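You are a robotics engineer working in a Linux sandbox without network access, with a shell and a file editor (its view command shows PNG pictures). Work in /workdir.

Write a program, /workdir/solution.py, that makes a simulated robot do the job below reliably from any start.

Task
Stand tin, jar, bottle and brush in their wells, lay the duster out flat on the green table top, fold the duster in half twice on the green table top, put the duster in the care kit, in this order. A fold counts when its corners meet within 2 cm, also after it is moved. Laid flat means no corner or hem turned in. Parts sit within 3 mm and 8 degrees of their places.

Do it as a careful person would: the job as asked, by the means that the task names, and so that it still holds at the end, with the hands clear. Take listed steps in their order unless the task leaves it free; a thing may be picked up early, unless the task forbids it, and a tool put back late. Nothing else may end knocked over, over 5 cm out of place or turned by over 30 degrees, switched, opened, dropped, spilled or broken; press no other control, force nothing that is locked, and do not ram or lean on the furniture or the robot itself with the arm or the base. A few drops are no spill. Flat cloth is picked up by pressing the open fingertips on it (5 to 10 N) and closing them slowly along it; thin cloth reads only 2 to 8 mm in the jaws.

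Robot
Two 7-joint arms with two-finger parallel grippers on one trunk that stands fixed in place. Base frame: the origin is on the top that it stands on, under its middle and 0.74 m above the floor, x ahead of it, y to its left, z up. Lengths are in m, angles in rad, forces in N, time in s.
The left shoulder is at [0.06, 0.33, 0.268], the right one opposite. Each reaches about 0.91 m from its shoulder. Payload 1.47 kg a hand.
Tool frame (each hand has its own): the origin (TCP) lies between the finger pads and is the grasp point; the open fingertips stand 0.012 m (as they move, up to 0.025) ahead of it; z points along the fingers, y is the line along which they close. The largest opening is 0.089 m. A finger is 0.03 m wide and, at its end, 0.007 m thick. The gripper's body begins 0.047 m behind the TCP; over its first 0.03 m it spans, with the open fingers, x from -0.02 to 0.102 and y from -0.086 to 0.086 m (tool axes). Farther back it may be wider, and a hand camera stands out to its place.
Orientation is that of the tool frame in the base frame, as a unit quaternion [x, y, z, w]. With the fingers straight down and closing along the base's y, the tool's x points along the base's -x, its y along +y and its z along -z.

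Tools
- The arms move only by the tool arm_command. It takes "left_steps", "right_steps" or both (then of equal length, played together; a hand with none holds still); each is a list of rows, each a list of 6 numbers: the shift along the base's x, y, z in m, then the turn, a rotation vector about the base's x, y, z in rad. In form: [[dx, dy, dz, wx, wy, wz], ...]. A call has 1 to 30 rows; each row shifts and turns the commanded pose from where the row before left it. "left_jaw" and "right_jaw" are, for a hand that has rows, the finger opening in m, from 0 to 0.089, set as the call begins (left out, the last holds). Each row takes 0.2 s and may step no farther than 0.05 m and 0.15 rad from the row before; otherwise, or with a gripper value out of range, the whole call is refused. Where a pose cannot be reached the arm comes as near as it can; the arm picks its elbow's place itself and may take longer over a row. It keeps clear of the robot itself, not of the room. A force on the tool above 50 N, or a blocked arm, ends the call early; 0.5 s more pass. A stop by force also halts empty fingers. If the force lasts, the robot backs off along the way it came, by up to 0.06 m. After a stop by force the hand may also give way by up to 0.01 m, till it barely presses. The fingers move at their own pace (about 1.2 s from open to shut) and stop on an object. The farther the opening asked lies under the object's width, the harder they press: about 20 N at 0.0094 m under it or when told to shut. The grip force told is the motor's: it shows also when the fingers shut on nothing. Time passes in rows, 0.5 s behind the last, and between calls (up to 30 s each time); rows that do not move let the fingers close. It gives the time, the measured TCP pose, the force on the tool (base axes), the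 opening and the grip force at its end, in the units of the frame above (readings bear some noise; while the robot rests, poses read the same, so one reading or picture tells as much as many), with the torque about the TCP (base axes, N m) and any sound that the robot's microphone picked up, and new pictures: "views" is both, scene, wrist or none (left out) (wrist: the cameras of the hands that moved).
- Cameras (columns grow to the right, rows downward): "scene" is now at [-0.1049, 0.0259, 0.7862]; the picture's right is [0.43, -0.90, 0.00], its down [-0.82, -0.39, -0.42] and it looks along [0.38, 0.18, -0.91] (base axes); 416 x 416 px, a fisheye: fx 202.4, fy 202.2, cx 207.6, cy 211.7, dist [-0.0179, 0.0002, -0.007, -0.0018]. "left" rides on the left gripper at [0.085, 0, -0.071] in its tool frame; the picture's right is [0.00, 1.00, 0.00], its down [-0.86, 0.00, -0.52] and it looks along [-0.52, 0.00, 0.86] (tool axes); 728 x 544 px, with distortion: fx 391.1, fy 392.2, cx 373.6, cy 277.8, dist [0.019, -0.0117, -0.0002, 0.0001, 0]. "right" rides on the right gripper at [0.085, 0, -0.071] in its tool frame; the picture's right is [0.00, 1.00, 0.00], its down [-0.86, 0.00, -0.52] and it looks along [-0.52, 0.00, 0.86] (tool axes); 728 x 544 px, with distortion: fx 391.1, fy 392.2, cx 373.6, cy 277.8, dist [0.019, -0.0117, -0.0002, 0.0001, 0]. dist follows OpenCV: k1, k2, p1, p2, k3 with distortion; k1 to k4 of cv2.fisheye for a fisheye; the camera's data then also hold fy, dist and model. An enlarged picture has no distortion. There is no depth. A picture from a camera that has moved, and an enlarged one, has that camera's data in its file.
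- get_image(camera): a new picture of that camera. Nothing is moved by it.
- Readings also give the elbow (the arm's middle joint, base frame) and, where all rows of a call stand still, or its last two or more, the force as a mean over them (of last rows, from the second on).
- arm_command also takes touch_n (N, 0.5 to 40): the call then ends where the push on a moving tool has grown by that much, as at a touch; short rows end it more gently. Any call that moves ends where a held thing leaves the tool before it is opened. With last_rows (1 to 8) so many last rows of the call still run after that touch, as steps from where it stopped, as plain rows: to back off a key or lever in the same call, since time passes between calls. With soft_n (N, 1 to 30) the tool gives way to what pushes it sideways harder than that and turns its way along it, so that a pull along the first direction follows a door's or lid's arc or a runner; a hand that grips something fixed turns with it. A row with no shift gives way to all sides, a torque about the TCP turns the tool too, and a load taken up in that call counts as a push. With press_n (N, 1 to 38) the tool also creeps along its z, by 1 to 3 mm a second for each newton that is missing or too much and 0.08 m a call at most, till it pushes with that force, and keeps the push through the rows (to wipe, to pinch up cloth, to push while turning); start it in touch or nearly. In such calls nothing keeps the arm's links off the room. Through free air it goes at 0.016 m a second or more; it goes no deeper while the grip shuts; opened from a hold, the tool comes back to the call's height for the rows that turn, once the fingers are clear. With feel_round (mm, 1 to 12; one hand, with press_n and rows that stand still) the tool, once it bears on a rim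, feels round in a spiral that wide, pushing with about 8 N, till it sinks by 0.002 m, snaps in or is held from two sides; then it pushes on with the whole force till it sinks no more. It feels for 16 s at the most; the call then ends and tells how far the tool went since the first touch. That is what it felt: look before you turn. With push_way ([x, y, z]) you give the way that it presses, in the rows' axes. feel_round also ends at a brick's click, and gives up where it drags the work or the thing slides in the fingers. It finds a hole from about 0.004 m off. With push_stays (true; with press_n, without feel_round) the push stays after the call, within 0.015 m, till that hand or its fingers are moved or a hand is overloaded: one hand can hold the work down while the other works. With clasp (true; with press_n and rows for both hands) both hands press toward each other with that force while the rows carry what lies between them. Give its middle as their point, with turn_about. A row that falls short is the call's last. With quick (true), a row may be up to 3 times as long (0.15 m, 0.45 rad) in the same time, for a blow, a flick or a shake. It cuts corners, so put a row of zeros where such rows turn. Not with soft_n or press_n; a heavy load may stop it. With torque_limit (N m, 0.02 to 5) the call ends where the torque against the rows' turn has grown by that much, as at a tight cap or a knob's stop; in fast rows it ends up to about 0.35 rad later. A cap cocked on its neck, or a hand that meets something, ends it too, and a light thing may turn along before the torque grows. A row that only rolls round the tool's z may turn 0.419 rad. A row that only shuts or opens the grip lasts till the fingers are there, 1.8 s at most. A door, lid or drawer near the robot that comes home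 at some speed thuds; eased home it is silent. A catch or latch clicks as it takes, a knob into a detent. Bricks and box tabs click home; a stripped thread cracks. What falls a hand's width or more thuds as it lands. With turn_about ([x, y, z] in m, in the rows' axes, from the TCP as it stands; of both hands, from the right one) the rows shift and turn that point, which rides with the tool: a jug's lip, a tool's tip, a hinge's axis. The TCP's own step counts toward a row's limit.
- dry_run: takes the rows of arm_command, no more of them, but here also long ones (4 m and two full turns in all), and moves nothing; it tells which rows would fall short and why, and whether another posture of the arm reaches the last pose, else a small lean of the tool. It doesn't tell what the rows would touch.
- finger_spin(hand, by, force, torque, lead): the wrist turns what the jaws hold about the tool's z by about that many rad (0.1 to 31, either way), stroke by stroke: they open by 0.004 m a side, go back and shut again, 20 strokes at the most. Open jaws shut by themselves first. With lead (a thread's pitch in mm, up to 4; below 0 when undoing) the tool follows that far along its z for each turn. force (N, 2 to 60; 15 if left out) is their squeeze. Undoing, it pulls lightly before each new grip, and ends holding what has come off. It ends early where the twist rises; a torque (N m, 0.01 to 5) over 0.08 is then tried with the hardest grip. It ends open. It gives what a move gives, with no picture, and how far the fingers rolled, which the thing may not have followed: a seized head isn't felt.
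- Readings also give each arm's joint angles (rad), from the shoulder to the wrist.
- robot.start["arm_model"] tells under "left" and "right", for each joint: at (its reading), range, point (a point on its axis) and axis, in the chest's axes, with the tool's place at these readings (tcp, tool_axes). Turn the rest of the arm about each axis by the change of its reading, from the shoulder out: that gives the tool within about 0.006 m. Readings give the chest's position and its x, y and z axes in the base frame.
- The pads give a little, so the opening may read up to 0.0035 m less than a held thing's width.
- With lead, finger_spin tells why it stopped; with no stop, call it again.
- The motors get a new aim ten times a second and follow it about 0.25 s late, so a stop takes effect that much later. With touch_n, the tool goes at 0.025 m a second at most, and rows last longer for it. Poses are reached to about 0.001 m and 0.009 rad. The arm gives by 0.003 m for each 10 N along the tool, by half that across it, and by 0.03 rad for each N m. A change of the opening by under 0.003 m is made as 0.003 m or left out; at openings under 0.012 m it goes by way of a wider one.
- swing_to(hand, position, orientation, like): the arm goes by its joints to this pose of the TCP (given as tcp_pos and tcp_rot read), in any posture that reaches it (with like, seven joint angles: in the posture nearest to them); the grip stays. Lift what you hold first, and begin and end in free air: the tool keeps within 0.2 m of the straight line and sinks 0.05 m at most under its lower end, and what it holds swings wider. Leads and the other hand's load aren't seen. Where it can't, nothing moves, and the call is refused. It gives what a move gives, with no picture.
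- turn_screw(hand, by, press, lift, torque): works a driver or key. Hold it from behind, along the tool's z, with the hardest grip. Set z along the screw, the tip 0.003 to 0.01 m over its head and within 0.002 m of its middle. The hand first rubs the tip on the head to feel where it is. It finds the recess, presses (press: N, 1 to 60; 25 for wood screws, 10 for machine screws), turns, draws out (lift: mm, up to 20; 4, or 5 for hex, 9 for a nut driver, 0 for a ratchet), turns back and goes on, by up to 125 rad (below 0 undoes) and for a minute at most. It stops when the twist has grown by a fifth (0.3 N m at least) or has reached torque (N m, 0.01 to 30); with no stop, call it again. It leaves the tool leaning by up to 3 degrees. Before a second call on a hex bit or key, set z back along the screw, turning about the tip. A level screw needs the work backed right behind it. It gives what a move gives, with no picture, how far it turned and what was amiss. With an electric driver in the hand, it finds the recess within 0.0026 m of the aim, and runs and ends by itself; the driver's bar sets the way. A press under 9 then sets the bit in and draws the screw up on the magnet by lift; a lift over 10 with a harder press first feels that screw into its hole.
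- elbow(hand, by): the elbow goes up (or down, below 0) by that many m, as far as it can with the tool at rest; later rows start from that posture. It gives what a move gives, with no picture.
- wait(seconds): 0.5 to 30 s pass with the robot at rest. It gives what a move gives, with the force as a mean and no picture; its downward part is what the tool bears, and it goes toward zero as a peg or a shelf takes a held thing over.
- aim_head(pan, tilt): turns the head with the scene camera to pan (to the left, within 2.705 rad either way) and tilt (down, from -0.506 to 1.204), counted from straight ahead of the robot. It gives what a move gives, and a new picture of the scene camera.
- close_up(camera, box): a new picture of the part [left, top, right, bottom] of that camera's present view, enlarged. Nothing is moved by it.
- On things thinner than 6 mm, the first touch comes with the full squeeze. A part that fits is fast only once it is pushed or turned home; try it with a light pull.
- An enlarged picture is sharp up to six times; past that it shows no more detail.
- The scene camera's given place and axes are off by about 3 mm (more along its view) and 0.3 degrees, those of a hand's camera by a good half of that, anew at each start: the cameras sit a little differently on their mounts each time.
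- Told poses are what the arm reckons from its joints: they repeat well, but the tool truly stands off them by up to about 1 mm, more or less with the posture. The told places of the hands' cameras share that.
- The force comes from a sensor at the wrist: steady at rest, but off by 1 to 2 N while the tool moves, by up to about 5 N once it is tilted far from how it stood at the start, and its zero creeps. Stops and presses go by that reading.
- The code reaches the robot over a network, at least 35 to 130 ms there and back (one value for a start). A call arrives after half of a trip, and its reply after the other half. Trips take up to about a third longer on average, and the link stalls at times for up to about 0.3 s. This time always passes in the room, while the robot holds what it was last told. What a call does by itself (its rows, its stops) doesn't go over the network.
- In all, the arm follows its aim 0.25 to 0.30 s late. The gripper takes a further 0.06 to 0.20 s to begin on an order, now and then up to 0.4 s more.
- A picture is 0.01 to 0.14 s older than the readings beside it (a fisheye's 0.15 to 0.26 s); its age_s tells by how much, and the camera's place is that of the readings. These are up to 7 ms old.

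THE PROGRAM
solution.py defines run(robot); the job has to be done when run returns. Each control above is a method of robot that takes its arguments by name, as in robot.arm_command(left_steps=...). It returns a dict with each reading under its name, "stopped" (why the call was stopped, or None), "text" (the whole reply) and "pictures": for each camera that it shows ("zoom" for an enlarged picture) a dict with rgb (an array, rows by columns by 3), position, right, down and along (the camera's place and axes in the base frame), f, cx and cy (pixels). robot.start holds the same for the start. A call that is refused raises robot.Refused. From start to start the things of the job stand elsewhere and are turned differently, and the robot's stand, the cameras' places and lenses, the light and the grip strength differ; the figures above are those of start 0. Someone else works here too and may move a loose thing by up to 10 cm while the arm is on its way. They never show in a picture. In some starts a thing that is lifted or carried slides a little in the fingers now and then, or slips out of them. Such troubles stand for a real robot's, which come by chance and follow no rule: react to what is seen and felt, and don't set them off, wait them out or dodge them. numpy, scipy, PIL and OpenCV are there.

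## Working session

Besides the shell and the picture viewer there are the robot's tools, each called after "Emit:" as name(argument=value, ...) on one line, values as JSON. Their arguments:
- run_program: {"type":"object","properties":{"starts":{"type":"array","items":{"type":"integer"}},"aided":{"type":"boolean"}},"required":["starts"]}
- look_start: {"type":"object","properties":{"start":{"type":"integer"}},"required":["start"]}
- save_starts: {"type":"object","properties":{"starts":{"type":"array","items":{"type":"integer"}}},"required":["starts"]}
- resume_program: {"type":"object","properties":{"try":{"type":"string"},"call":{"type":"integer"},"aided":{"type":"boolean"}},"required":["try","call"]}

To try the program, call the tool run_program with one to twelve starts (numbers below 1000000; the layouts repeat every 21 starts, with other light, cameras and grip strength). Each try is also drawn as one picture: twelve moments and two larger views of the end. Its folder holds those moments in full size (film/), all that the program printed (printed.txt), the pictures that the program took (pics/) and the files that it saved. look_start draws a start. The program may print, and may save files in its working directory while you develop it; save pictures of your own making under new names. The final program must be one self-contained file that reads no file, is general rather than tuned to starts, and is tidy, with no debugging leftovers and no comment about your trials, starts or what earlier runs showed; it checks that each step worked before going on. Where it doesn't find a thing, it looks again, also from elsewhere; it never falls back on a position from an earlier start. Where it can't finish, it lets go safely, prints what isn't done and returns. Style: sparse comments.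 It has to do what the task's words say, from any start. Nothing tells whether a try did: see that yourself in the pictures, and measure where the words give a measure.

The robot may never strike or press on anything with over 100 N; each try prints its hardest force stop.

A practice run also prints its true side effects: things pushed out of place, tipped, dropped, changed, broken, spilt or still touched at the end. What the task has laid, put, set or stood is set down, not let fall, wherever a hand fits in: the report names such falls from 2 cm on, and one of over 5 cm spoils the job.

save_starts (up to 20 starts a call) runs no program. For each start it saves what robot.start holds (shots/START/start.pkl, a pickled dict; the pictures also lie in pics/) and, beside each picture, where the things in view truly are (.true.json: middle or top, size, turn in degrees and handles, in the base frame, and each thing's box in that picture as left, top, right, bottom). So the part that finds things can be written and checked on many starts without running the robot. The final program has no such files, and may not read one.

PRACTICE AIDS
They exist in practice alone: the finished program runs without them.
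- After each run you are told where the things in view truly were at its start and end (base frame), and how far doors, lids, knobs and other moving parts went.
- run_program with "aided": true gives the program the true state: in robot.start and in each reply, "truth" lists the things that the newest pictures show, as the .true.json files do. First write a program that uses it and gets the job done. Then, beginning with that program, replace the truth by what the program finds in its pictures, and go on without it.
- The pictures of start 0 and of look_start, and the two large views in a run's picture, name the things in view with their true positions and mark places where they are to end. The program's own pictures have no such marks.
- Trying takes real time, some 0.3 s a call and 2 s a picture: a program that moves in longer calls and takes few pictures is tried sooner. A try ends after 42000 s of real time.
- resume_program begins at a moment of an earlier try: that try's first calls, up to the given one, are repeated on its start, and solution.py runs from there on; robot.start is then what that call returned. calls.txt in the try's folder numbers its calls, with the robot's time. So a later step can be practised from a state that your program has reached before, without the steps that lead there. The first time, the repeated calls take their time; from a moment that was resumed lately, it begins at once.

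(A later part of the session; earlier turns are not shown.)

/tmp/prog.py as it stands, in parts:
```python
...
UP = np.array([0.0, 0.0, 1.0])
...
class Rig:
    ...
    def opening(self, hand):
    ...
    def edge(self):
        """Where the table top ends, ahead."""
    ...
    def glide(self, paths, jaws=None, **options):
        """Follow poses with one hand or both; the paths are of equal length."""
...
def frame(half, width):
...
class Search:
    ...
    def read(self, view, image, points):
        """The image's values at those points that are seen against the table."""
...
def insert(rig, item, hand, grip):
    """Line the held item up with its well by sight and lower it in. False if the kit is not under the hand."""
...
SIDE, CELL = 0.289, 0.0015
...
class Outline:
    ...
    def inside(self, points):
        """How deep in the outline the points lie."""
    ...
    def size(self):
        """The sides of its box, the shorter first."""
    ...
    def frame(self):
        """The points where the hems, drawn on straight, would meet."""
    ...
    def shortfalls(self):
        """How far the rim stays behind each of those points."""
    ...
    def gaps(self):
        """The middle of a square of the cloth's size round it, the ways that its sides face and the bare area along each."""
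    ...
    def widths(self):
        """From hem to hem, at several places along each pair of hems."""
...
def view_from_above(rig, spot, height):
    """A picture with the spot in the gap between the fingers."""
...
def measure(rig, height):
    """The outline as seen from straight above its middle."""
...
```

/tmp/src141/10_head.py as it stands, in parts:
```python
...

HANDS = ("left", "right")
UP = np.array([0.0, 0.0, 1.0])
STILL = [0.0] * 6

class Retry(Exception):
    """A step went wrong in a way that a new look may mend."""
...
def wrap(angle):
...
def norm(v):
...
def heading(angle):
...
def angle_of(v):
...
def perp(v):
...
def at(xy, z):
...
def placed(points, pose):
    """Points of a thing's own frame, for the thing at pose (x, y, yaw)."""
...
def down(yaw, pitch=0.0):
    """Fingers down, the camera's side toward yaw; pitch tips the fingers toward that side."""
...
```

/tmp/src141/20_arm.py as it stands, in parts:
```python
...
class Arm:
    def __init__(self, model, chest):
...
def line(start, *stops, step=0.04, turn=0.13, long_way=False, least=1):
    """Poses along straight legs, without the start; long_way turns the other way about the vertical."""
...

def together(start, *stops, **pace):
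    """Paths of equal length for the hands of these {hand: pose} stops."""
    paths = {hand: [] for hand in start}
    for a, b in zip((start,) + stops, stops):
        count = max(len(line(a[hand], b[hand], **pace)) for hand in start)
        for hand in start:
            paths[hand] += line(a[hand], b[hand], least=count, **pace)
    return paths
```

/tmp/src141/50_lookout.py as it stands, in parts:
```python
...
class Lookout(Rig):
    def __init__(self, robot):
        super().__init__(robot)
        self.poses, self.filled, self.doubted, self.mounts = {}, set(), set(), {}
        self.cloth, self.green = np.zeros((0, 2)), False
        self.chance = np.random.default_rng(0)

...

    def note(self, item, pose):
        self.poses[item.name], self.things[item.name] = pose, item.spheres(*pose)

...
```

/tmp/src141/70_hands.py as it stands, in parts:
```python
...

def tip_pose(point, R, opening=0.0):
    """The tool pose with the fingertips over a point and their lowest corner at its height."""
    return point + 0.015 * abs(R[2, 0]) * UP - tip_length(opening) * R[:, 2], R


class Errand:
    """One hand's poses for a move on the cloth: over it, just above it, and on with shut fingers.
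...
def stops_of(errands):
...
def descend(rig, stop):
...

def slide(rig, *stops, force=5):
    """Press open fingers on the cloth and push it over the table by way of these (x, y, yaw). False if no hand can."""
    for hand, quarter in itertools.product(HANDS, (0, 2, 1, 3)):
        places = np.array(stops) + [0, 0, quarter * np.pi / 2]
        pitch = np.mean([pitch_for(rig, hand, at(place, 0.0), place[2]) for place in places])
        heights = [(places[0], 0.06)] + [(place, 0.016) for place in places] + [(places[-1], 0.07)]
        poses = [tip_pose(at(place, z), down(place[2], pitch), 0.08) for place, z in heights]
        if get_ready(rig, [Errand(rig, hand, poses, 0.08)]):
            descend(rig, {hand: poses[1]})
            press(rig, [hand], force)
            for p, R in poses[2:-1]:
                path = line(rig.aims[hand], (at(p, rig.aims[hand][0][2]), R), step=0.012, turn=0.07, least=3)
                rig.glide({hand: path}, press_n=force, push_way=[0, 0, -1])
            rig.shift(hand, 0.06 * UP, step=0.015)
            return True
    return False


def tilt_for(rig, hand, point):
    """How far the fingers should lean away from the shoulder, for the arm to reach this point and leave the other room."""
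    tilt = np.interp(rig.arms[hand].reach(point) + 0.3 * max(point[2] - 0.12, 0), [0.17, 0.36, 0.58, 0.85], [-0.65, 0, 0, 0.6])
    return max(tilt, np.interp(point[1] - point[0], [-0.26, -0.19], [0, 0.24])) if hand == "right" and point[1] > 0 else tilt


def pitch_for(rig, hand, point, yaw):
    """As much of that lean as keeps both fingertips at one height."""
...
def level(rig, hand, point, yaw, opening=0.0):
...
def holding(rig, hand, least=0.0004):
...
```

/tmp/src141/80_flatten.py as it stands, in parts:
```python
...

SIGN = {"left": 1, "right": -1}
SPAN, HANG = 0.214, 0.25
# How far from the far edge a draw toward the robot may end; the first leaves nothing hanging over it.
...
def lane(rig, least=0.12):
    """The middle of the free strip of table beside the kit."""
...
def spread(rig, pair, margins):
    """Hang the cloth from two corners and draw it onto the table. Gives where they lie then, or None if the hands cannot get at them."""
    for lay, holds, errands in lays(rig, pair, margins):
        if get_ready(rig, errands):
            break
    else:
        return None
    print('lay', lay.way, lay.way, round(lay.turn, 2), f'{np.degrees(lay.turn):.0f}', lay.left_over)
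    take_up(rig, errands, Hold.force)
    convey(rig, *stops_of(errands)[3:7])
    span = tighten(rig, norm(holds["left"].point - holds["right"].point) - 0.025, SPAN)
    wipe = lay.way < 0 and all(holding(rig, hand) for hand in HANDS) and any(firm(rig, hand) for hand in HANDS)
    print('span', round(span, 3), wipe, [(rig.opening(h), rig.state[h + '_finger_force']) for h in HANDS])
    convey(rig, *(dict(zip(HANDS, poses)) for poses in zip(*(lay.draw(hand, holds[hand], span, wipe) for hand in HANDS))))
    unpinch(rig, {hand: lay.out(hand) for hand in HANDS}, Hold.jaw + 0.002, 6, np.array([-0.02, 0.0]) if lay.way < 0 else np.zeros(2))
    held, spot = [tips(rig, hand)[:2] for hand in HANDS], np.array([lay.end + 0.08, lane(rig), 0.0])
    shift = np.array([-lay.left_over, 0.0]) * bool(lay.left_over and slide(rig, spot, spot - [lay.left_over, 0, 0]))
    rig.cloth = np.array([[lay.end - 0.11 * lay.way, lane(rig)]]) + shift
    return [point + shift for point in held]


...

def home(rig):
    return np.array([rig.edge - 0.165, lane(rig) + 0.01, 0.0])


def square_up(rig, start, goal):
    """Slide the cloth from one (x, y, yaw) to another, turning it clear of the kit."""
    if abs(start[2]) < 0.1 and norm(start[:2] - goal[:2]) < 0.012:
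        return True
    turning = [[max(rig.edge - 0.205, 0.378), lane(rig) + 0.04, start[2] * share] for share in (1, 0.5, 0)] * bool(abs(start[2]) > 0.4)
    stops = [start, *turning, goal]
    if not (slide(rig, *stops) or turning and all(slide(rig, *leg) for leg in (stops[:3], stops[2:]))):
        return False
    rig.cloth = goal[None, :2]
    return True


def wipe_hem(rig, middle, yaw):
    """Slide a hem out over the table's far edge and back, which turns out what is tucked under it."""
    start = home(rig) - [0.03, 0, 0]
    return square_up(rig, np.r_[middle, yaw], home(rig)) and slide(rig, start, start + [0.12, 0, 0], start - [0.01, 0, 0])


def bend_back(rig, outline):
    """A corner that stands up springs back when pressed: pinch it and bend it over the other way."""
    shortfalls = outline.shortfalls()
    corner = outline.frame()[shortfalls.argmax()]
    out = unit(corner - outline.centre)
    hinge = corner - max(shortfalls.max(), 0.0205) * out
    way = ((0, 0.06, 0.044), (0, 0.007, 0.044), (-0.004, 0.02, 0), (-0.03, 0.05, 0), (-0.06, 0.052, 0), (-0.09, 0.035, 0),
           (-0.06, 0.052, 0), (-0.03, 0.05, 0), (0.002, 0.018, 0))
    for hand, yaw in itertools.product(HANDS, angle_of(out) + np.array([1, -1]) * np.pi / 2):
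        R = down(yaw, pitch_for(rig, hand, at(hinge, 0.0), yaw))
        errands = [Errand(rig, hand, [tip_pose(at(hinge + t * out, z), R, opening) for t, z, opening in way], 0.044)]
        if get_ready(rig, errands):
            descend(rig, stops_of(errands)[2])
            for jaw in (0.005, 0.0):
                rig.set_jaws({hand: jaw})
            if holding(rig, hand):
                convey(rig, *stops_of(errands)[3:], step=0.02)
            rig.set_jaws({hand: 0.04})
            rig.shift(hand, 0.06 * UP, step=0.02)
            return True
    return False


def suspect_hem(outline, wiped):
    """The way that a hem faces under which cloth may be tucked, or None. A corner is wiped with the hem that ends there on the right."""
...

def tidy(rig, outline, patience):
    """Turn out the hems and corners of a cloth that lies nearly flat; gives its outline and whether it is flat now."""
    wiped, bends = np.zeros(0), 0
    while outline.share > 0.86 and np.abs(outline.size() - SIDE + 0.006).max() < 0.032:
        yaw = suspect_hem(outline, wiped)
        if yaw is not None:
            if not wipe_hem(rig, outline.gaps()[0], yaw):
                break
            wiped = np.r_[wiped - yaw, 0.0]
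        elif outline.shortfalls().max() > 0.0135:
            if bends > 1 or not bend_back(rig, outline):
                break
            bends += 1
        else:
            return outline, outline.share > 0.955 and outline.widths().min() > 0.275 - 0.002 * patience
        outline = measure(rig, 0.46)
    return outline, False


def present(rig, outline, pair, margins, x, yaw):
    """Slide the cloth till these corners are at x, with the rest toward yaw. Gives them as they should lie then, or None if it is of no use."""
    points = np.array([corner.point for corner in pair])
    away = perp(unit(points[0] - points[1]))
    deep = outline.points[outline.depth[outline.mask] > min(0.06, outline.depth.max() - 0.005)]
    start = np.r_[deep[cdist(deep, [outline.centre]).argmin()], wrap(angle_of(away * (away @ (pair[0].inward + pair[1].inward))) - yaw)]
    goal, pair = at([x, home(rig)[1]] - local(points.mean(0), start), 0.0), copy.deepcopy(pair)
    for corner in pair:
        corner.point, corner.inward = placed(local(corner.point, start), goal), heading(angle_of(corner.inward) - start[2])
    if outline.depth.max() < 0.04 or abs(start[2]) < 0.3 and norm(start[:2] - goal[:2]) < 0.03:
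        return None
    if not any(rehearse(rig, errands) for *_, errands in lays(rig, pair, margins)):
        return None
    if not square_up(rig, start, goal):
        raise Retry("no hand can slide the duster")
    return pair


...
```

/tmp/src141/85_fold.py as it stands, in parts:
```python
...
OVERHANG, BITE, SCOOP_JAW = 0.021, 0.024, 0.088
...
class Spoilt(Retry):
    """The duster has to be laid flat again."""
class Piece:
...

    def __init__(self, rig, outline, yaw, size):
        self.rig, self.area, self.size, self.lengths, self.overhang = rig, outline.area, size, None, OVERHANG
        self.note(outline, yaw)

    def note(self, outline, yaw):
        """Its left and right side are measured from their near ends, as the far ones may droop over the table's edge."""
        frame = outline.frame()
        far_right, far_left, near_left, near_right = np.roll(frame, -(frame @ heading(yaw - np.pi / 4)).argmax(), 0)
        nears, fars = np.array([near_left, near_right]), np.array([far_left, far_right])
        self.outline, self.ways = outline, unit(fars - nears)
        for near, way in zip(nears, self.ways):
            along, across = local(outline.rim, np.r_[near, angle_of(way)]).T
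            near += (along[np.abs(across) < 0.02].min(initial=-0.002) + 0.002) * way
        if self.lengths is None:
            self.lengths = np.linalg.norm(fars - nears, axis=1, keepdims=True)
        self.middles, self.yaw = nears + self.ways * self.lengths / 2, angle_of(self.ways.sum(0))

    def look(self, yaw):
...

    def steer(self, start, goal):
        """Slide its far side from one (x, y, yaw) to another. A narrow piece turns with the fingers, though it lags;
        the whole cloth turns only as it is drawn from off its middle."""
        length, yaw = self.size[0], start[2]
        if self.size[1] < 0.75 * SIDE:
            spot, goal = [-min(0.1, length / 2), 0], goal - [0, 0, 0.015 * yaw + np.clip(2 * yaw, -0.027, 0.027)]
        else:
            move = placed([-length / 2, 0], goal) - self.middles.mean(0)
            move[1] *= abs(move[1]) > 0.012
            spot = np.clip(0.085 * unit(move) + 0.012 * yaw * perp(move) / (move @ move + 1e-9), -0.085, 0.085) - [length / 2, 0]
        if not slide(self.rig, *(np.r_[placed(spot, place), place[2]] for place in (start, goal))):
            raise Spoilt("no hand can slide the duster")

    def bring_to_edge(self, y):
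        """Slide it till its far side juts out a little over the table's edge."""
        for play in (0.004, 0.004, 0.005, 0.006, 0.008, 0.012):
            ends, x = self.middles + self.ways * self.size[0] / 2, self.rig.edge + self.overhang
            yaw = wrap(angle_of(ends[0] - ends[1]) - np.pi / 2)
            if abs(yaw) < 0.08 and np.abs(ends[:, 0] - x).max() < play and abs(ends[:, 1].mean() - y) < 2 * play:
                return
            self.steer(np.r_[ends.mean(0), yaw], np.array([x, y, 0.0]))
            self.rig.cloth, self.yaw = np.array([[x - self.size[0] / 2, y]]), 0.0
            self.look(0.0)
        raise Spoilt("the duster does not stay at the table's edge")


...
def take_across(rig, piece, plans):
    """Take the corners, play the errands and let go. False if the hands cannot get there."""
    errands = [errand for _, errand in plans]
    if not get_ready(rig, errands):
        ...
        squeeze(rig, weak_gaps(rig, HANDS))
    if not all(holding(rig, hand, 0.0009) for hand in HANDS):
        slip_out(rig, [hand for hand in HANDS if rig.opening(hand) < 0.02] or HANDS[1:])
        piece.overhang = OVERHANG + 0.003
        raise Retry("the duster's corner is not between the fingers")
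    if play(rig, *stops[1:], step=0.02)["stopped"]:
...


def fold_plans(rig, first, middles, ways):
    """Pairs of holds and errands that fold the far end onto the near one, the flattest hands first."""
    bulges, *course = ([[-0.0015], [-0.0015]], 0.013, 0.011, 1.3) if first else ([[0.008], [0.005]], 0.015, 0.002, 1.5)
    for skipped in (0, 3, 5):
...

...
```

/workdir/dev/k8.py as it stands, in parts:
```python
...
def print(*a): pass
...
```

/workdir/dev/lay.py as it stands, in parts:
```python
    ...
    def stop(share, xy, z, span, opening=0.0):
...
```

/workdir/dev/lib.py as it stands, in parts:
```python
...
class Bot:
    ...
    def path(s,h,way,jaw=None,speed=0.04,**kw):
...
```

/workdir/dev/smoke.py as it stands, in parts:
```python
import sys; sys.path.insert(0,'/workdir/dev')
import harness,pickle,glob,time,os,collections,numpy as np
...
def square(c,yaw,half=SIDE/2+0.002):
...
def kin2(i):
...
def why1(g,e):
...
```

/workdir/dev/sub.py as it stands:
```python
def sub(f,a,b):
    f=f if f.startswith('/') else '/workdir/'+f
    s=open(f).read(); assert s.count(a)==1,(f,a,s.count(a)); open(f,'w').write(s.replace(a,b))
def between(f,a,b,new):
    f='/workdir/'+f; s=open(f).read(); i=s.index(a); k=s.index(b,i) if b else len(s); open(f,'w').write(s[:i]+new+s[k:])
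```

View /workdir/viz/m.png

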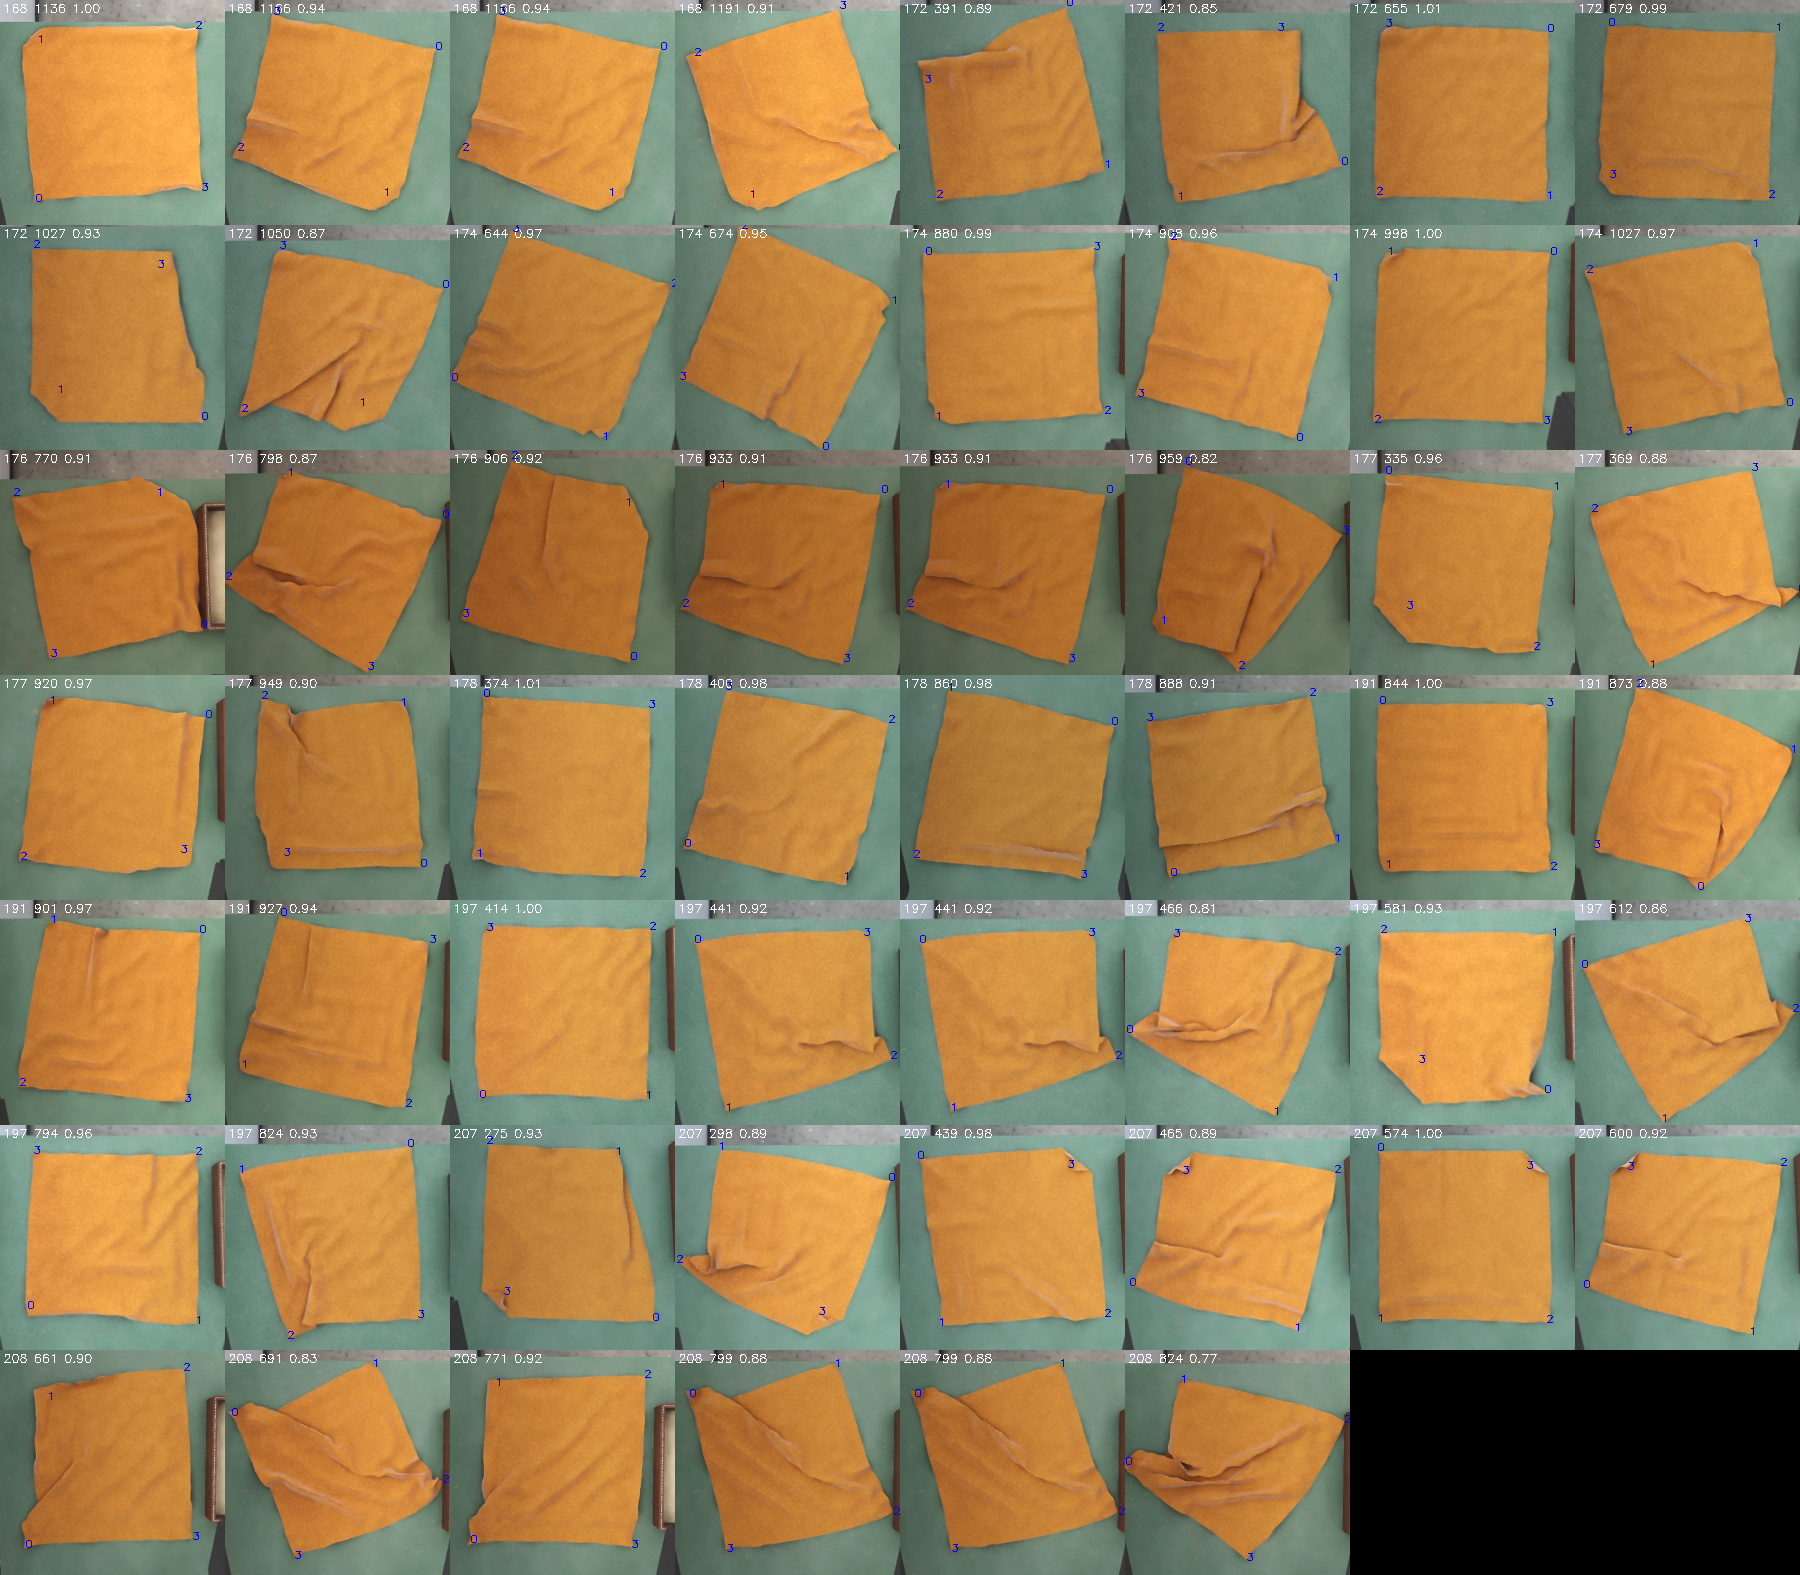

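```bash
cd /workdir && cat > /tmp/e3.py <<'EOF'
import sys; sys.path.insert(0,'/workdir/dev')
from sub import *
sub('src/20_arm.py','def together(start, *stops, **pace):','def together(start, *stops, least=1, **pace):')
sub('src/20_arm.py','count = max(len(line(a[hand], b[hand], **pace)) for hand in start)','count = max(len(line(a[hand], b[hand], least=least, **pace)) for hand in start)')
sub('src/10_head.py','HANDS = ("left", "right")\n','HANDS = ("left", "right")\nSIGN = {"left": 1, "right": -1}\n')
sub('src/80_flatten.py','SIGN = {"left": 1, "right": -1}\n','')
between('src/70_hands.py','def slide(','def tilt_for(','''def sliding(rig, hand, legs, twist, paired):
    """The errand in which a hand's open fingers follow these legs, with the wrist turned by twist."""
    jaw, poses = 0.05 if paired else 0.08, []
    for leg in legs:
        places = [at(placed([0, SIGN[hand] * stop[3] if paired else 0], stop), stop[2] + twist) for stop in leg]
        pitch = np.mean([pitch_for(rig, hand, at(place, 0.0), place[2]) for place in places])
        heights = [(places[0], 0.06)] + [(place, 0.016) for place in places] + [(places[-1], 0.065)]
        poses += [tip_pose(at(place, z), down(place[2], pitch), jaw) for place, z in heights]
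    return Errand(rig, hand, poses, jaw, paired)


def slide(rig, *legs):
    """Press open fingers on the cloth and push it over the table, anew for each leg. False if the hands cannot.
    A leg is a list of (x, y, yaw) for one hand; for two, each stop also tells how far to either side of it they are."""
    if len(legs[0][0]) == 3:
        choices = ([sliding(rig, hand, legs, quarter * np.pi / 2, False)] for hand in HANDS for quarter in (0, 2, 1, 3))
    else:
        choices = itertools.product(*([sliding(rig, hand, legs, SIGN[hand] * twist, True) for twist in TWISTS] for hand in HANDS))
    errands = next((errands for errands in choices if get_ready(rig, errands)), None)
    if errands is None:
        return False
    stops = stops_of(errands)[2:]
    for leg in legs:
        (first, *way), lift, stops = stops[:len(leg)], stops[len(leg):len(leg) + 2], stops[len(leg) + 2:]
        descend(rig, first)
        press(rig, list(first), 5)
        start = {hand: rig.aims[hand] for hand in first}
        way = [{hand: (at(p, start[hand][0][2]), R) for hand, (p, R) in stop.items()} for stop in way]
        rig.glide(together(start, *way, step=0.012, turn=0.07, least=3), press_n=5, push_way=[0, 0, -1])
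        rig.glide(together({hand: rig.aims[hand] for hand in first}, *lift, least=4))
    return True


''')
sub('src/70_hands.py','def tip_pose(','TWISTS = np.pi * np.array([0, 0.5, 1, 0.25, -0.25, 0.75])\n\n\ndef tip_pose(')
sub('src/80_flatten.py','slide(rig, spot, spot - [lay.left_over, 0, 0])','slide(rig, [spot, spot - [lay.left_over, 0, 0]])')
between('src/80_flatten.py','def home(','def bend_back(','''def home(rig):
    return np.array([rig.edge - 0.165, lane(rig) + 0.01])


def turning_place(rig):
    """Where the cloth can turn clear of the kit and the table's edge."""
    return np.array([max(rig.edge - 0.205, 0.378), lane(rig) + 0.04])


def square_up(rig, start, goal):
    """Slide the cloth with one hand from one (x, y, yaw) to another."""
    turning = [at(turning_place(rig), start[2] * share) for share in (1, 0.5, 0)] * bool(abs(start[2]) > 0.4)
    stops = [start, *turning, goal]
    if not (slide(rig, stops) or turning and all(slide(rig, leg) for leg in (stops[:3], stops[2:]))):
        return False
    rig.cloth = goal[None, :2]
    return True


def turning_legs(rig, outline, yaw):
    """The legs in which two hands bring the flat cloth home, with the side that faces yaw turned away from the robot."""
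    middle, count = outline.gaps()[0], 1 + int(abs(yaw) > 1.9)
    if abs(yaw) < 0.1 and norm(middle - home(rig)) < 0.012:
        return []
    ways, half = perp(heading((np.arange(count) + 0.5) * yaw / count).T), yaw / count / 2
    radii = np.linspace(0.09 / max(np.cos(half), abs(np.sin(half))), 0.09, 5)
    radius = next((r for r in radii if outline.inside(middle + r * np.vstack([ways, -ways])).min() > 0.035), 0.085)
    legs = [[[*turning_place(rig), angle, radius] for angle in np.linspace(half, -half, 5) if abs(yaw) > 0.4] for _ in range(count)]
    legs[0].insert(0, [*middle, half, radius])
    legs[-1].append([*home(rig), -half, radius])
    return legs


def bring_home(rig, outline, yaw, wipe):
    """Turn the side that faces yaw away from the robot. To wipe it, slide it out over the table's far edge and back,
    which turns out what is tucked under it. Two hands keep the cloth smooth where one may pleat it."""
    (x, y), turning = home(rig), turning_legs(rig, outline, yaw)
    wiping = [np.array([[x + ahead, y, 0, 0.09] for ahead in leg]) for leg in ((-0.02, 0.1), (0.04, -0.085))] * wipe
    done = slide(rig, *turning, *wiping)
    if not done and (not turning or wipe and slide(rig, *turning) or square_up(rig, at(outline.gaps()[0], yaw), at(home(rig), 0.0))):
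        done = not wipe or turning and slide(rig, *wiping) or slide(rig, *(leg[:, :3] for leg in wiping))
    if done:
        rig.cloth = home(rig)[None]
    return done


''')
between('src/80_flatten.py','def tidy(','def present(','''def best_front(outline):
    """The way that the side faces which is best folded over. A curled corner does least harm at the near left, where it ends lowest."""
    def cost(yaw):
        order = np.argsort([wrap(angle_of(point - outline.centre) - yaw) for point in outline.frame()])
        return np.maximum(outline.shortfalls()[order] - 0.004, 0) @ [0.5, 1, 1, 0.15] + 0.0005 * abs(yaw)

    return min(outline.gaps()[1], key=cost)


def tidy(rig, outline, patience):
    """Turn out the hems and corners of a cloth that lies nearly flat; gives its outline and whether it is flat now."""
    wiped, bends, turns = np.zeros(0), 0, 0
    while outline.share > 0.86 and np.abs(outline.size() - SIDE + 0.006).max() < 0.032:
        yaw, flat = suspect_hem(outline, wiped), outline.share > 0.955 and outline.widths().min() > 0.275 - 0.002 * patience
        if yaw is not None:
            if not bring_home(rig, outline, yaw, True):
                break
            wiped = np.r_[wiped - yaw, 0.0]
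        elif outline.shortfalls().max() > 0.0135:
            if bends > 1 or not bend_back(rig, outline):
                break
            bends += 1
        elif flat and not turns and abs(yaw := best_front(outline)) > 0.4 and bring_home(rig, outline, yaw, False):
            wiped, turns = wiped - yaw, 1
        else:
            return outline, flat
        outline = measure(rig, 0.46)
    return outline, False


''')
between('src/85_fold.py','    def __init__(self, rig, outline, yaw, size):','    def note(','''    def __init__(self, rig, outline, yaw, size):
        self.rig, self.area, self.size, self.lengths, self.overhang = rig, outline.area, size, None, OVERHANG
        self.layers = round(SIDE ** 2 / np.prod(size))
        self.note(outline, yaw)

''')
sub('src/85_fold.py','''            self.lengths = np.linalg.norm(fars - nears, axis=1, keepdims=True)
''','''            self.lengths = np.linalg.norm(fars - nears, axis=1, keepdims=True)
            self.lengths += (self.size[0] - self.lengths) / 2 * (self.layers == 1)
''')
between('src/85_fold.py','    def steer(','    def bring_to_edge(','''    def steer(self, start, goal):
        """Slide its far side from one (x, y, yaw) to another: the whole cloth with two hands, a folded one with one, whose turn it lags."""
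        def leg(back, goal, *half_span):
            return [[*placed([-back, 0], place), place[2], *half_span] for place in (start, goal)]

        back = 0.075 if goal[0] > start[0] - 0.01 else SIDE / 2
        lag = [0, 0, 0.015 * start[2] + np.clip(2 * start[2], -0.027, 0.027)]
        if not (self.layers == 1 and slide(self.rig, leg(back, goal, 0.09)) or slide(self.rig, leg(min(0.1, self.size[0] / 2), goal - lag))):
            raise Spoilt("no hand can slide the duster")

    def held(self):
        """Whether both hands have it, and the right one, which takes the open corners, all of its layers."""
        if self.layers == 1:
            self.rig.ply = np.clip(self.rig.opening("right"), 0.0013, 0.0017)
        return holding(self.rig, "left", 0.0009) and holding(self.rig, "right", self.rig.ply + 0.00047 * self.layers - 0.0008)

''')
sub('src/85_fold.py','''    if not all(holding(rig, hand, 0.0009) for hand in HANDS):
''','''    if not piece.held():
''')
sub('src/85_fold.py','''        piece.overhang = OVERHANG + 0.003
        raise Retry("the duster's corner is not between the fingers")''','''        piece.overhang = OVERHANG + 0.002 + 0.001 * piece.layers
        raise Retry("the duster's corners are not between the fingers")''')
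sub('src/85_fold.py','([[-0.0015], [-0.0015]], 0.013, 0.011, 1.3) if first else ([[0.008], [0.005]], 0.015, 0.002, 1.5)','([[0.0005], [0.0005]], 0.013, 0.011, 1.3) if first else ([[0.005], [0.003]], 0.015, 0.002, 1.5)')
sub('src/50_lookout.py','self.cloth, self.green = np.zeros((0, 2)), False','self.cloth, self.green, self.ply = np.zeros((0, 2)), False, 0.0015')
EOF
python /tmp/e3.py && cat > dev/k9.py <<'EOF'
exec(open('/workdir/dev/smoke.py').read().split("if __name__")[0])
def press(*a,**k): pass
_g=get_ready; _s=sliding
def sliding(rig,hand,legs,twist,paired):
    e=_s(rig,hand,legs,twist,paired); e.tag=f'{hand[0]}{twist/np.pi*(SIGN[hand] if paired else 1):g}'; e.legs=len(legs); return e
def get_ready(rig,errands):
    ok=_g(rig,errands)
    if ok: log.append(str(errands[0].legs)+''.join(e.tag for e in errands))
    return ok
for i in map(int,sys.argv[1:]):
    R=[]
    for yaw in (0.05,1.6,-1.6,3.1):
        t=time.time(); g=kin2(i); g.edges=[0.5485 if i in (1,8,17,19) else 0.5985]; c=np.array([g.edge-0.15,lane(g)]); log=[]
        view_from_above(g,c,0.46); ok=bring_home(g,square(c,yaw),yaw,True); R.append(f"{'+'.join(log)}{'' if ok else ' FAIL'} {time.time()-t:.0f}s")
    print(i,' | '.join(R),flush=True)
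EOF
(python dev/k9.py 0 1 5 7 & python dev/k9.py 8 19 17 10; wait)
```

```text
8 3l0r0 3s | 1l0+2l0r0 5s | 3l0r0 4s | 1l0+2l0r0 6s
0 3l0r0 2s | 3l-0.25r0 4s | 3l0r0 9s | 1l0+2l0r0 8s
19 3l0r0 3s | 1l0+2l0r0 6s | 3l0r0 4s | 1l0+2l0r0 7s
1 3l0r0 3s | 3l-0.25r0 5s | 3l0r0 5s | 1l0+2l0r0 7s
17 3l0r0 3s | 3l-0.25r0 5s | 3l0r0 5s | 1l1.5+2l0r0 12s
5 3l0r0 3s | 1l0+2l0r0 5s | 3l0r0 4s | 1l0+2l0r0 7s
10 3l0r0 2s | 3l-0.25r0 4s | 3l0r0 4s | 4l-0.25r0 6s
7 3l0r0 2s | 3l-0.25r0 4s | 3l0r0 18s | 1l0+2l0r0 6s
```

```bash
cd /workdir && cat > /tmp/t1.py <<'EOF'
exec(open('/workdir/dev/smoke.py').read().split("if __name__")[0])
for i in (5,8,19,0):
    g=kin2(i); g.edges=[0.5485 if i in (1,8,17,19) else 0.5985]; c=np.array([g.edge-0.15,lane(g)])
    legs=turning_legs(g,square(c,1.6),1.6); print(i,np.round(legs,3)[0][[0,1,-1]].tolist())
    for h in HANDS:
        for tw in TWISTS:
            e=sliding(g,h,legs,SIGN[h]*tw,True); print(' ',h,round(tw/np.pi,2),len(e.postures),why1(g,e))
EOF
python /tmp/t1.py
```

```text
5 [[0.448, 0.18, 0.8, 0.125], [0.394, 0.22, 0.8, 0.125], [0.434, 0.19, -0.8, 0.125]]
  left 0.0 0 0.8:self@3 1.0:self@3 0.5:self@3
  left 0.5 0 0.8:self@3 1.0:self@3 0.5:self@3
  left 1.0 0 0.8:slack@36 1.0:slack@36 0.5:self@3
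  left 0.25 0 0.8:self@3 1.0:self@3 0.6:self@3
  left -0.25 0 0.8:self@3 1.0:self@3 0.5:self@3
  left 0.75 0 0.8:self@3 1.0:self@3 0.5:self@3
  right 0.0 3 -0.0:ok -0.3:ok 0.3:ok
  right 0.5 1 -0.0:slack@76 -0.3:slack@66 0.3:ok
  right 1.0 1 0.0:slack@16 0.3:slack@46 -0.7:ok
  right 0.25 3 -0.0:ok -0.3:ok 0.3:ok
  right -0.25 3 -0.0:ok -0.3:ok 0.3:ok
  right 0.75 0 -0.0:slack@56 -0.3:slack@46 0.3:slack@66
8 [[0.398, 0.18, 0.8, 0.125], [0.378, 0.22, 0.8, 0.125], [0.383, 0.19, -0.8, 0.125]]
  left 0.0 0 0.8:self@3 1.0:self@3 0.6:self@3
  left 0.5 0 0.8:self@3 1.0:self@3 0.6:self@3
  left 1.0 0 0.8:slack@36 1.0:slack@36 0.6:slack@36
  left 0.25 0 0.8:self@2 1.0:self@1 0.6:q@2[-0.4 -0.5  3. ]
  left -0.25 0 0.8:self@3 1.0:self@3 0.6:self@3
  left 0.75 0 0.8:self@3 1.0:self@3 0.6:self@3
  right 0.0 3 -0.0:ok -0.3:ok 0.3:ok
  right 0.5 1 -0.0:slack@76 -0.3:slack@66 0.3:ok
  right 1.0 1 0.0:slack@16 0.3:slack@46 -0.7:ok
  right 0.25 3 0.0:ok -0.3:ok 0.3:ok
  right -0.25 3 -0.0:ok -0.3:ok 0.3:trunk@7
  right 0.75 0 -0.0:slack@56 -0.3:slack@46 0.3:slack@66
19 [[0.398, 0.217, 0.8, 0.125], [0.378, 0.257, 0.8, 0.125], [0.383, 0.227, -0.8, 0.125]]
  left 0.0 0 0.8:self@3 1.0:self@3 0.6:self@3
  left 0.5 0 0.8:self@2 1.0:self@2 0.6:q@2[-0.7 -0.4  2.9]
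  left 1.0 0 0.8:slack@16 0.6:slack@36 0.3:q@2[-0.5 -0.3  2.9]
  left 0.25 0 0.8:self@2 1.0:self@2 0.6:q@2[-0.5 -0.5  3. ]
  left -0.25 0 0.8:self@3 1.0:self@3 0.6:self@3
  left 0.75 0 0.8:self@3 1.0:self@3 0.6:self@3
  right 0.0 3 -0.0:ok -0.3:ok 0.3:ok
  right 0.5 1 0.0:slack@76 -0.3:slack@66 0.3:ok
  right 1.0 1 0.0:slack@16 0.3:slack@46 -0.7:ok
  right 0.25 3 0.0:ok -0.3:ok 0.3:ok
  right -0.25 3 -0.0:ok -0.3:ok 0.3:trunk@7
  right 0.75 0 -0.0:slack@56 -0.3:slack@46 0.3:slack@66
0 [[0.448, 0.12, 0.8, 0.125], [0.394, 0.16, 0.8, 0.125], [0.434, 0.13, -0.8, 0.125]]
  left 0.0 0 0.8:self@3 1.0:self@3 0.5:self@3
  left 0.5 0 0.8:self@3 1.0:self@3 0.5:self@3
  left 1.0 0 0.8:self@3 1.0:self@3 0.5:self@3
  left 0.25 0 0.8:self@3 1.0:self@3 0.5:self@3
  left -0.25 3 0.8:ok 1.0:ok 0.5:ok
  left 0.75 1 0.8:ok 1.0:ok
  right 0.0 3 0.0:ok -0.3:ok 0.3:ok
  right 0.5 1 0.0:slack@76 -0.3:slack@66 0.3:ok
  right 1.0 1 0.0:slack@36 0.3:slack@46 -0.7:ok
  right 0.25 3 0.0:ok -0.3:ok 0.3:ok
  right -0.25 3 -0.0:ok -0.3:ok 0.3:ok
  right 0.75 0 -0.0:slack@56 -0.3:slack@46 0.3:slack@66
```

```bash
cd /workdir && cat > /tmp/e4.py <<'EOF'
import sys; sys.path.insert(0,'/workdir/dev')
from sub import *
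sub('src/70_hands.py','''        pitch = np.mean([pitch_for(rig, hand, at(place, 0.0), place[2]) for place in places])
''','')
sub('src/70_hands.py','poses += [tip_pose(at(place, z), down(place[2], pitch), jaw) for place, z in heights]','poses += [level(rig, hand, at(place, z), place[2], jaw) for place, z in heights]')
sub('src/70_hands.py','way = [{hand: (at(p, start[hand][0][2]), R) for hand, (p, R) in stop.items()} for stop in way]','way = [{hand: (p + (start[hand][0] - first[hand][0]) * UP, R) for hand, (p, R) in stop.items()} for stop in way]')
sub('src/70_hands.py','[0, 0.5, 1, 0.25, -0.25, 0.75]','[0, -0.25, 0.25, 0.5, 0.75]')
EOF
python /tmp/e4.py; (python dev/k9.py 0 1 5 7 & python dev/k9.py 8 19 17 10; wait)
```

```text
0 3l0r0 2s | 3l0r0 3s | 3l0r0 3s | 4l0r0 5s
8 3l0r0 2s | 3l0r0 3s | 3l0r0 4s | 4l0r0 5s
1 3l0r0 3s | 3l0r0 4s | 3l0r0 4s | 4l0r0 5s
19 3l0r0 2s | 3l0r0 4s | 3l0r0 5s | 4l0r0 5s
5 3l0r0 3s | 3l0r0 3s | 3l0r0 4s | 4l0r0 5s
17 3l0r0 2s | 3l0r0 3s | 3l0r0 3s | 4l0r0 4s
10 3l0r0 2s | 3l0r0 3s | 3l0r0 3s | 4l0r0 4s
7 3l0r0 2s | 3l0r0 3s | 3l0r0 5s | 4l0r0 4s
```

```bash
cd /workdir && cat > /tmp/e5.py <<'EOF'
import sys; sys.path.insert(0,'/workdir/dev')
from sub import *
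between('src/80_flatten.py','    (x, y), turning = home(rig)','def bend_back(','''    (x, y), legs = home(rig), turning_legs(rig, outline, yaw)
    legs += [[[x + ahead, y, 0, 0.09] for ahead in leg] for leg in ((-0.02, 0.1), (0.04, -0.085))] * wipe
    if not (slide(rig, *legs) or slide(rig, *(np.array(leg)[:, :3] for leg in legs))):
        return False
    rig.cloth = home(rig)[None]
    return True


''')
EOF
python /tmp/e5.py; sed -n 1,156p src/45_models.py | grep -n -A14 -E "^class (Item|Jar)|^ITEMS" | head -90; grep -E "^## " runs/141_start200/trace.txt | cut -c1-140 | sed -n 1,60p; ls runs/141_start200
```

```text
85:class Item:
86-    def __init__(self, name, width, length, height, well, tip, edges, patches, bars, profile):
87-        self.name, self.width, self.length, self.height = name, width, length, height
88-        self.well, self.tip, self.edges, self.patches = np.array(well), tip, edges, patches
89-        self.round, self.beads = width == length, beads(*bars)
90-        self.yaws = np.zeros(1) if self.round else np.arange(0, np.pi, np.pi / 18)
91-        outline = ring(width / 2, 0.0, 20)[0] if self.round else rounded_box((length / 2, width / 2), 0.008, 0.0, 0.008)[0]
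92-        self.skin, self.middle = skin_of(outline[:, :2], profile), height / 2 * UP
93-
94-    def spheres(self, p, R):
95-        return np.c_[self.beads[:, :3] @ R.T + p, self.beads[:, 3]]
96-
97-
98-def hoop(radius, z, bead):
99-    return [(p, p, bead, 1) for p in ring(radius - bead, z, 10)[0]]
--
102:ITEMS = [
103-    Item("tin", 0.052, 0.052, 0.028, (-0.0865, -0.062), 0.017, tin_edges,
104-         [(0.028, "label", annulus(0, 0.022)), (0.028, "not label", annulus(0.029, 0.035))],
105-         hoop(0.026, 0.009, 0.009) + hoop(0.026, 0.02, 0.009) + [((0, 0, 0.014), (0, 0, 0.014), 0.014, 1)],
106-         [(1, 0, "metal"), (1, 0.028, "metal"), (0.9, 0.028, "metal"), (0, 0.028, "paper")]),
107-    Item("jar", 0.041, 0.041, 0.042, (-0.0765, 0.064), 0.023, jar_edges,
108-         [(0.042, "yellow", annulus(0, 0.016)), (0.042, "not yellow", annulus(0.02, 0.026))],
109-         hoop(0.0205, 0.009, 0.009) + hoop(0.0205, 0.034, 0.009) + [((0, 0, 0.021), (0, 0, 0.021), 0.0205, 1)],
110-         [(1, 0, "amber"), (1, 0.03, "amber"), (1, 0.042, "black"), (0.84, 0.042, "black"), (0, 0.042, "yellow")]),
111-    Item("bottle", 0.034, 0.034, 0.084, (-0.1225, 0.066), 0.033, bottle_edges,
112-         [(0.083, "black", annulus(0, 0.007)), (0.061, "white", annulus(0.011, 0.0155)),
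113-          (0.058, "not white", annulus(0.021, 0.027))],
114-         [((0, 0, 0.015), (0, 0, 0.051), 0.0175, 4), ((0, 0, 0.068), (0, 0, 0.076), 0.0105, 2)],
115-         [(1, 0, "white"), (1, 0.016, "white"), (1, 0.05, "band"), (1, 0.057, "white"), (0.55, 0.068, "white"),
116-          (0.55, 0.084, "black"), (0, 0.084, "black")]),
## mount [ 0.5 -1.   2.7  1.7 -0.3 -0.3] 3 1.280299043310059
## took tin right 1.13 0.0 0.074
##    share 0.83 49 [-0.9 -0.1 39.5] err 
## tin err [-0.42  0.26 37.98] lean 0.0031 -2.694
##    share 0.86 51 [-0.6 -0.4 39.7] err 
## tin err [ 0.38 -0.35 33.16] lean 0.0016 -2.694
##    share 0.85 51 [-0.5 -0.2 39.5] err 
## tin err [ 0.41 -0.37 28.53] lean 0.0008 -2.694
##    share 0.87 52 [-0.7 -0.6 39.9] err 
## tin err [-0.71 -0.14 27.44] lean 0.0015 -2.696
##    share 0.86 51 [-0.8 -0.5 39.9] err 
## tin err [ 0.18 -0.16 26.82] lean 0.0016 -2.696
## depth 0.012 [ 0.  -0.1  0.4]
## seated tin True
## took jar right -0.03 -0.45 0.063
## the jar is not between the fingers
## mend n= 56
## err search [293. -71.   1.] [-0.   -0.03  1.  ]
## took jar right 0.84 0.0 0.063
## the jar slipped from the fingers
## mend n= 99
## err search [ 382. -144.   29.] [ 1.   -0.   -0.02]
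## err confirm [-0.  -0.6 -0.9] [666.5316]
## the jar is not between the fingers
## mend n= 140
## err search [ 379. -147.   25.] [ 1. -0. -0.]
## err confirm [-0.  -0.6 -0.3] [1023.7599]
## the jar is not between the fingers
## mend n= 182
## err search [ 377. -148.   25.] [ 1.    0.   -0.01]
## err confirm [0.1 0.5 1.8] [941.4108]
## the jar is not between the fingers
## mend n= 224
## err search [ 376. -147.   29.] [ 1.    0.02 -0.  ]
## err confirm [ 0.3 -0.9 -1.1] [990.7079]
## the jar is not between the fingers
## mend n= 268
## err search [ 375. -149.   25.] [ 1.    0.02 -0.01]
## err confirm [0.2 1.4 2. ] [949.9701]
## the jar is not between the fingers
## mend n= 309
## err search [ 375. -148.   30.] [ 1.    0.05 -0.01]
## err confirm [-0.4  0.1 -5.2] [857.1904]
## the jar is not between the fingers
## mend n= 350
## err search [ 375. -148.   29.] [ 1.    0.06 -0.01]
## err confirm [-0.2 -0.1 -1.2] [948.772]
## the jar is not between the fingers
## mend n= 394
## err search [ 374. -147.   29.] [ 1.    0.03 -0.03]
## err confirm [ 0.  -0.3 -1.2] [996.3274]
## the jar is not between the fingers
## mend n= 435
## err search [ 372. -147.   24.] [ 1.    0.02 -0.  ]
## err confirm [ 0.  -0.8 -0.1] [1027.4548]
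## the jar is not between the fingers
## mend n= 477
## err search [ 371. -147.   29.] [ 1.    0.02 -0.03]
## err confirm [-0.  -0.2  1.1] [845.4944]
## the jar is not between the fingers
calls.txt
film
film.png
pics
printed.txt
rec
solution.py
trace.txt
```

```bash
cd /workdir && grep -E "^\[(1(1[5-9]|2[0-4])|16[0-6]) " runs/141_start200/trace.txt | cut -c1-200; ls runs/141_start200/rec | sed -n 100,135p | tr '\n' ' '; grep -l -i "topple\|mend" dev/*.py; sed -n 116,125p src/45_models.py
```

```text
[115 t=None 256s] get_image {'camera': 'right'}
[116 t=180.1 283s] arm_command {} R n=10 p=[0.3297, -0.3851, 0.3295] F=[-0.1, 0.2, -0.2] o=0.0308/0.0
[117 t=183.4 289s] arm_command {'right_jaw': 0.059} R n=11 p=[0.4024, -0.1454, 0.1194] F=[0.0, -0.2, 0.1] o=0.0588/0.1
[118 t=None 290s] get_image {'camera': 'right'}
[119 t=184.8 294s] arm_command {} R n=1 p=[0.4028, -0.1455, 0.094] F=[0.2, -0.1, -0.1] o=0.0588/0.1
[120 t=187.4 296s] arm_command {'touch_n': 4} R n=10 p=[0.4025, -0.1449, 0.0451] F=[-0.1, 0.0, 0.3] o=0.0588/0.0
[121 t=188.7 297s] arm_command {'right_jaw': 0.031} R n=1 p=[0.4024, -0.1449, 0.0453] F=[-0.3, 0.0, 0.7] o=0.0536/28.0
[122 t=189.8 298s] arm_command {'right_jaw': 0.0676} R n=1 p=[0.4028, -0.1451, 0.0446] F=[1.4, -0.2, -0.4] o=0.0672/0.0
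[123 t=191.1 299s] arm_command {} R n=3 p=[0.4023, -0.1447, 0.0682] F=[0.4, 0.2, -0.3] o=0.0672/0.1
[124 t=192.1 300s] arm_command {} R n=2 p=[0.4025, -0.1451, 0.1353] F=[0.4, -0.1, -0.1] o=0.0672/0.1
[160 t=246.3 369s] arm_command {} R n=1 p=[0.3998, -0.1471, 0.0911] F=[-0.1, 0.0, -0.4] o=0.0592/0.1
[161 t=249.3 371s] arm_command {'touch_n': 4} R n=10 p=[0.4002, -0.1468, 0.043] F=[0.2, 0.1, 0.0] o=0.0592/0.2
[162 t=250.1 372s] arm_command {} R n=1 p=[0.4002, -0.1468, 0.0439] F=[0.1, -0.3, -0.3] o=0.0592/0.2
[163 t=251.3 373s] arm_command {'right_jaw': 0.031} R n=1 p=[0.4003, -0.1469, 0.0441] F=[0.5, -0.3, 0.1] o=0.0524/27.7
[164 t=252.5 374s] arm_command {'right_jaw': 0.0664} R n=1 p=[0.4005, -0.147, 0.044] F=[1.0, -0.4, -0.3] o=0.066/0.1
[165 t=253.7 375s] arm_command {} R n=3 p=[0.3993, -0.1472, 0.0674] F=[0.3, -0.1, -0.5] o=0.0664/0.1
[166 t=254.8 376s] arm_command {} R n=2 p=[0.3999, -0.1471, 0.1354] F=[0.1, 0.2, -0.6] o=0.0664/0.0
132_right.png 135_left.pkl 135_left.png 138_right.pkl 138_right.png 140_right.pkl 140_right.png 142_right.pkl 142_right.png 144_right.pkl 144_right.png 146_right.pkl 146_right.png 148_right.pkl 148_right.png 151_left.pkl 151_left.png 154_right.pkl 154_right.png 156_right.pkl 156_right.png 159_right.pkl 159_right.png 168_right.pkl 168_right.png 170_right.pkl 170_right.png 172_right.pkl 172_right.png 174_right.pkl 174_right.png 177_left.pkl 177_left.png 180_right.pkl 180_right.png 182_right.pkl dev/stats_body.py
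dev/u1.py
          (0.55, 0.084, "black"), (0, 0.084, "black")]),
    Item("brush", 0.034, 0.075, 0.036, (-0.0985, 0.001), 0.021, brush_edges,
         [(0.036, "wood", box((0.034, 0.014))), (0.03, "not wood", frame((0.042, 0.022), 0.008))],
         [((-0.029, y, z), (0.029, y, z), 0.0095, 6) for y in (-0.008, 0.008) for z in (0.009, 0.027)],
         [(0.94, 0, "black"), (0.94, 0.018, "black"), (1, 0.018, "tan"), (1, 0.036, "tan"), (0, 0.036, "tan")]),
]


def in_well(p, spare=0.0):
    return np.any([annulus(0, item.width / 2 + spare)(p - item.well) if item.round else
```

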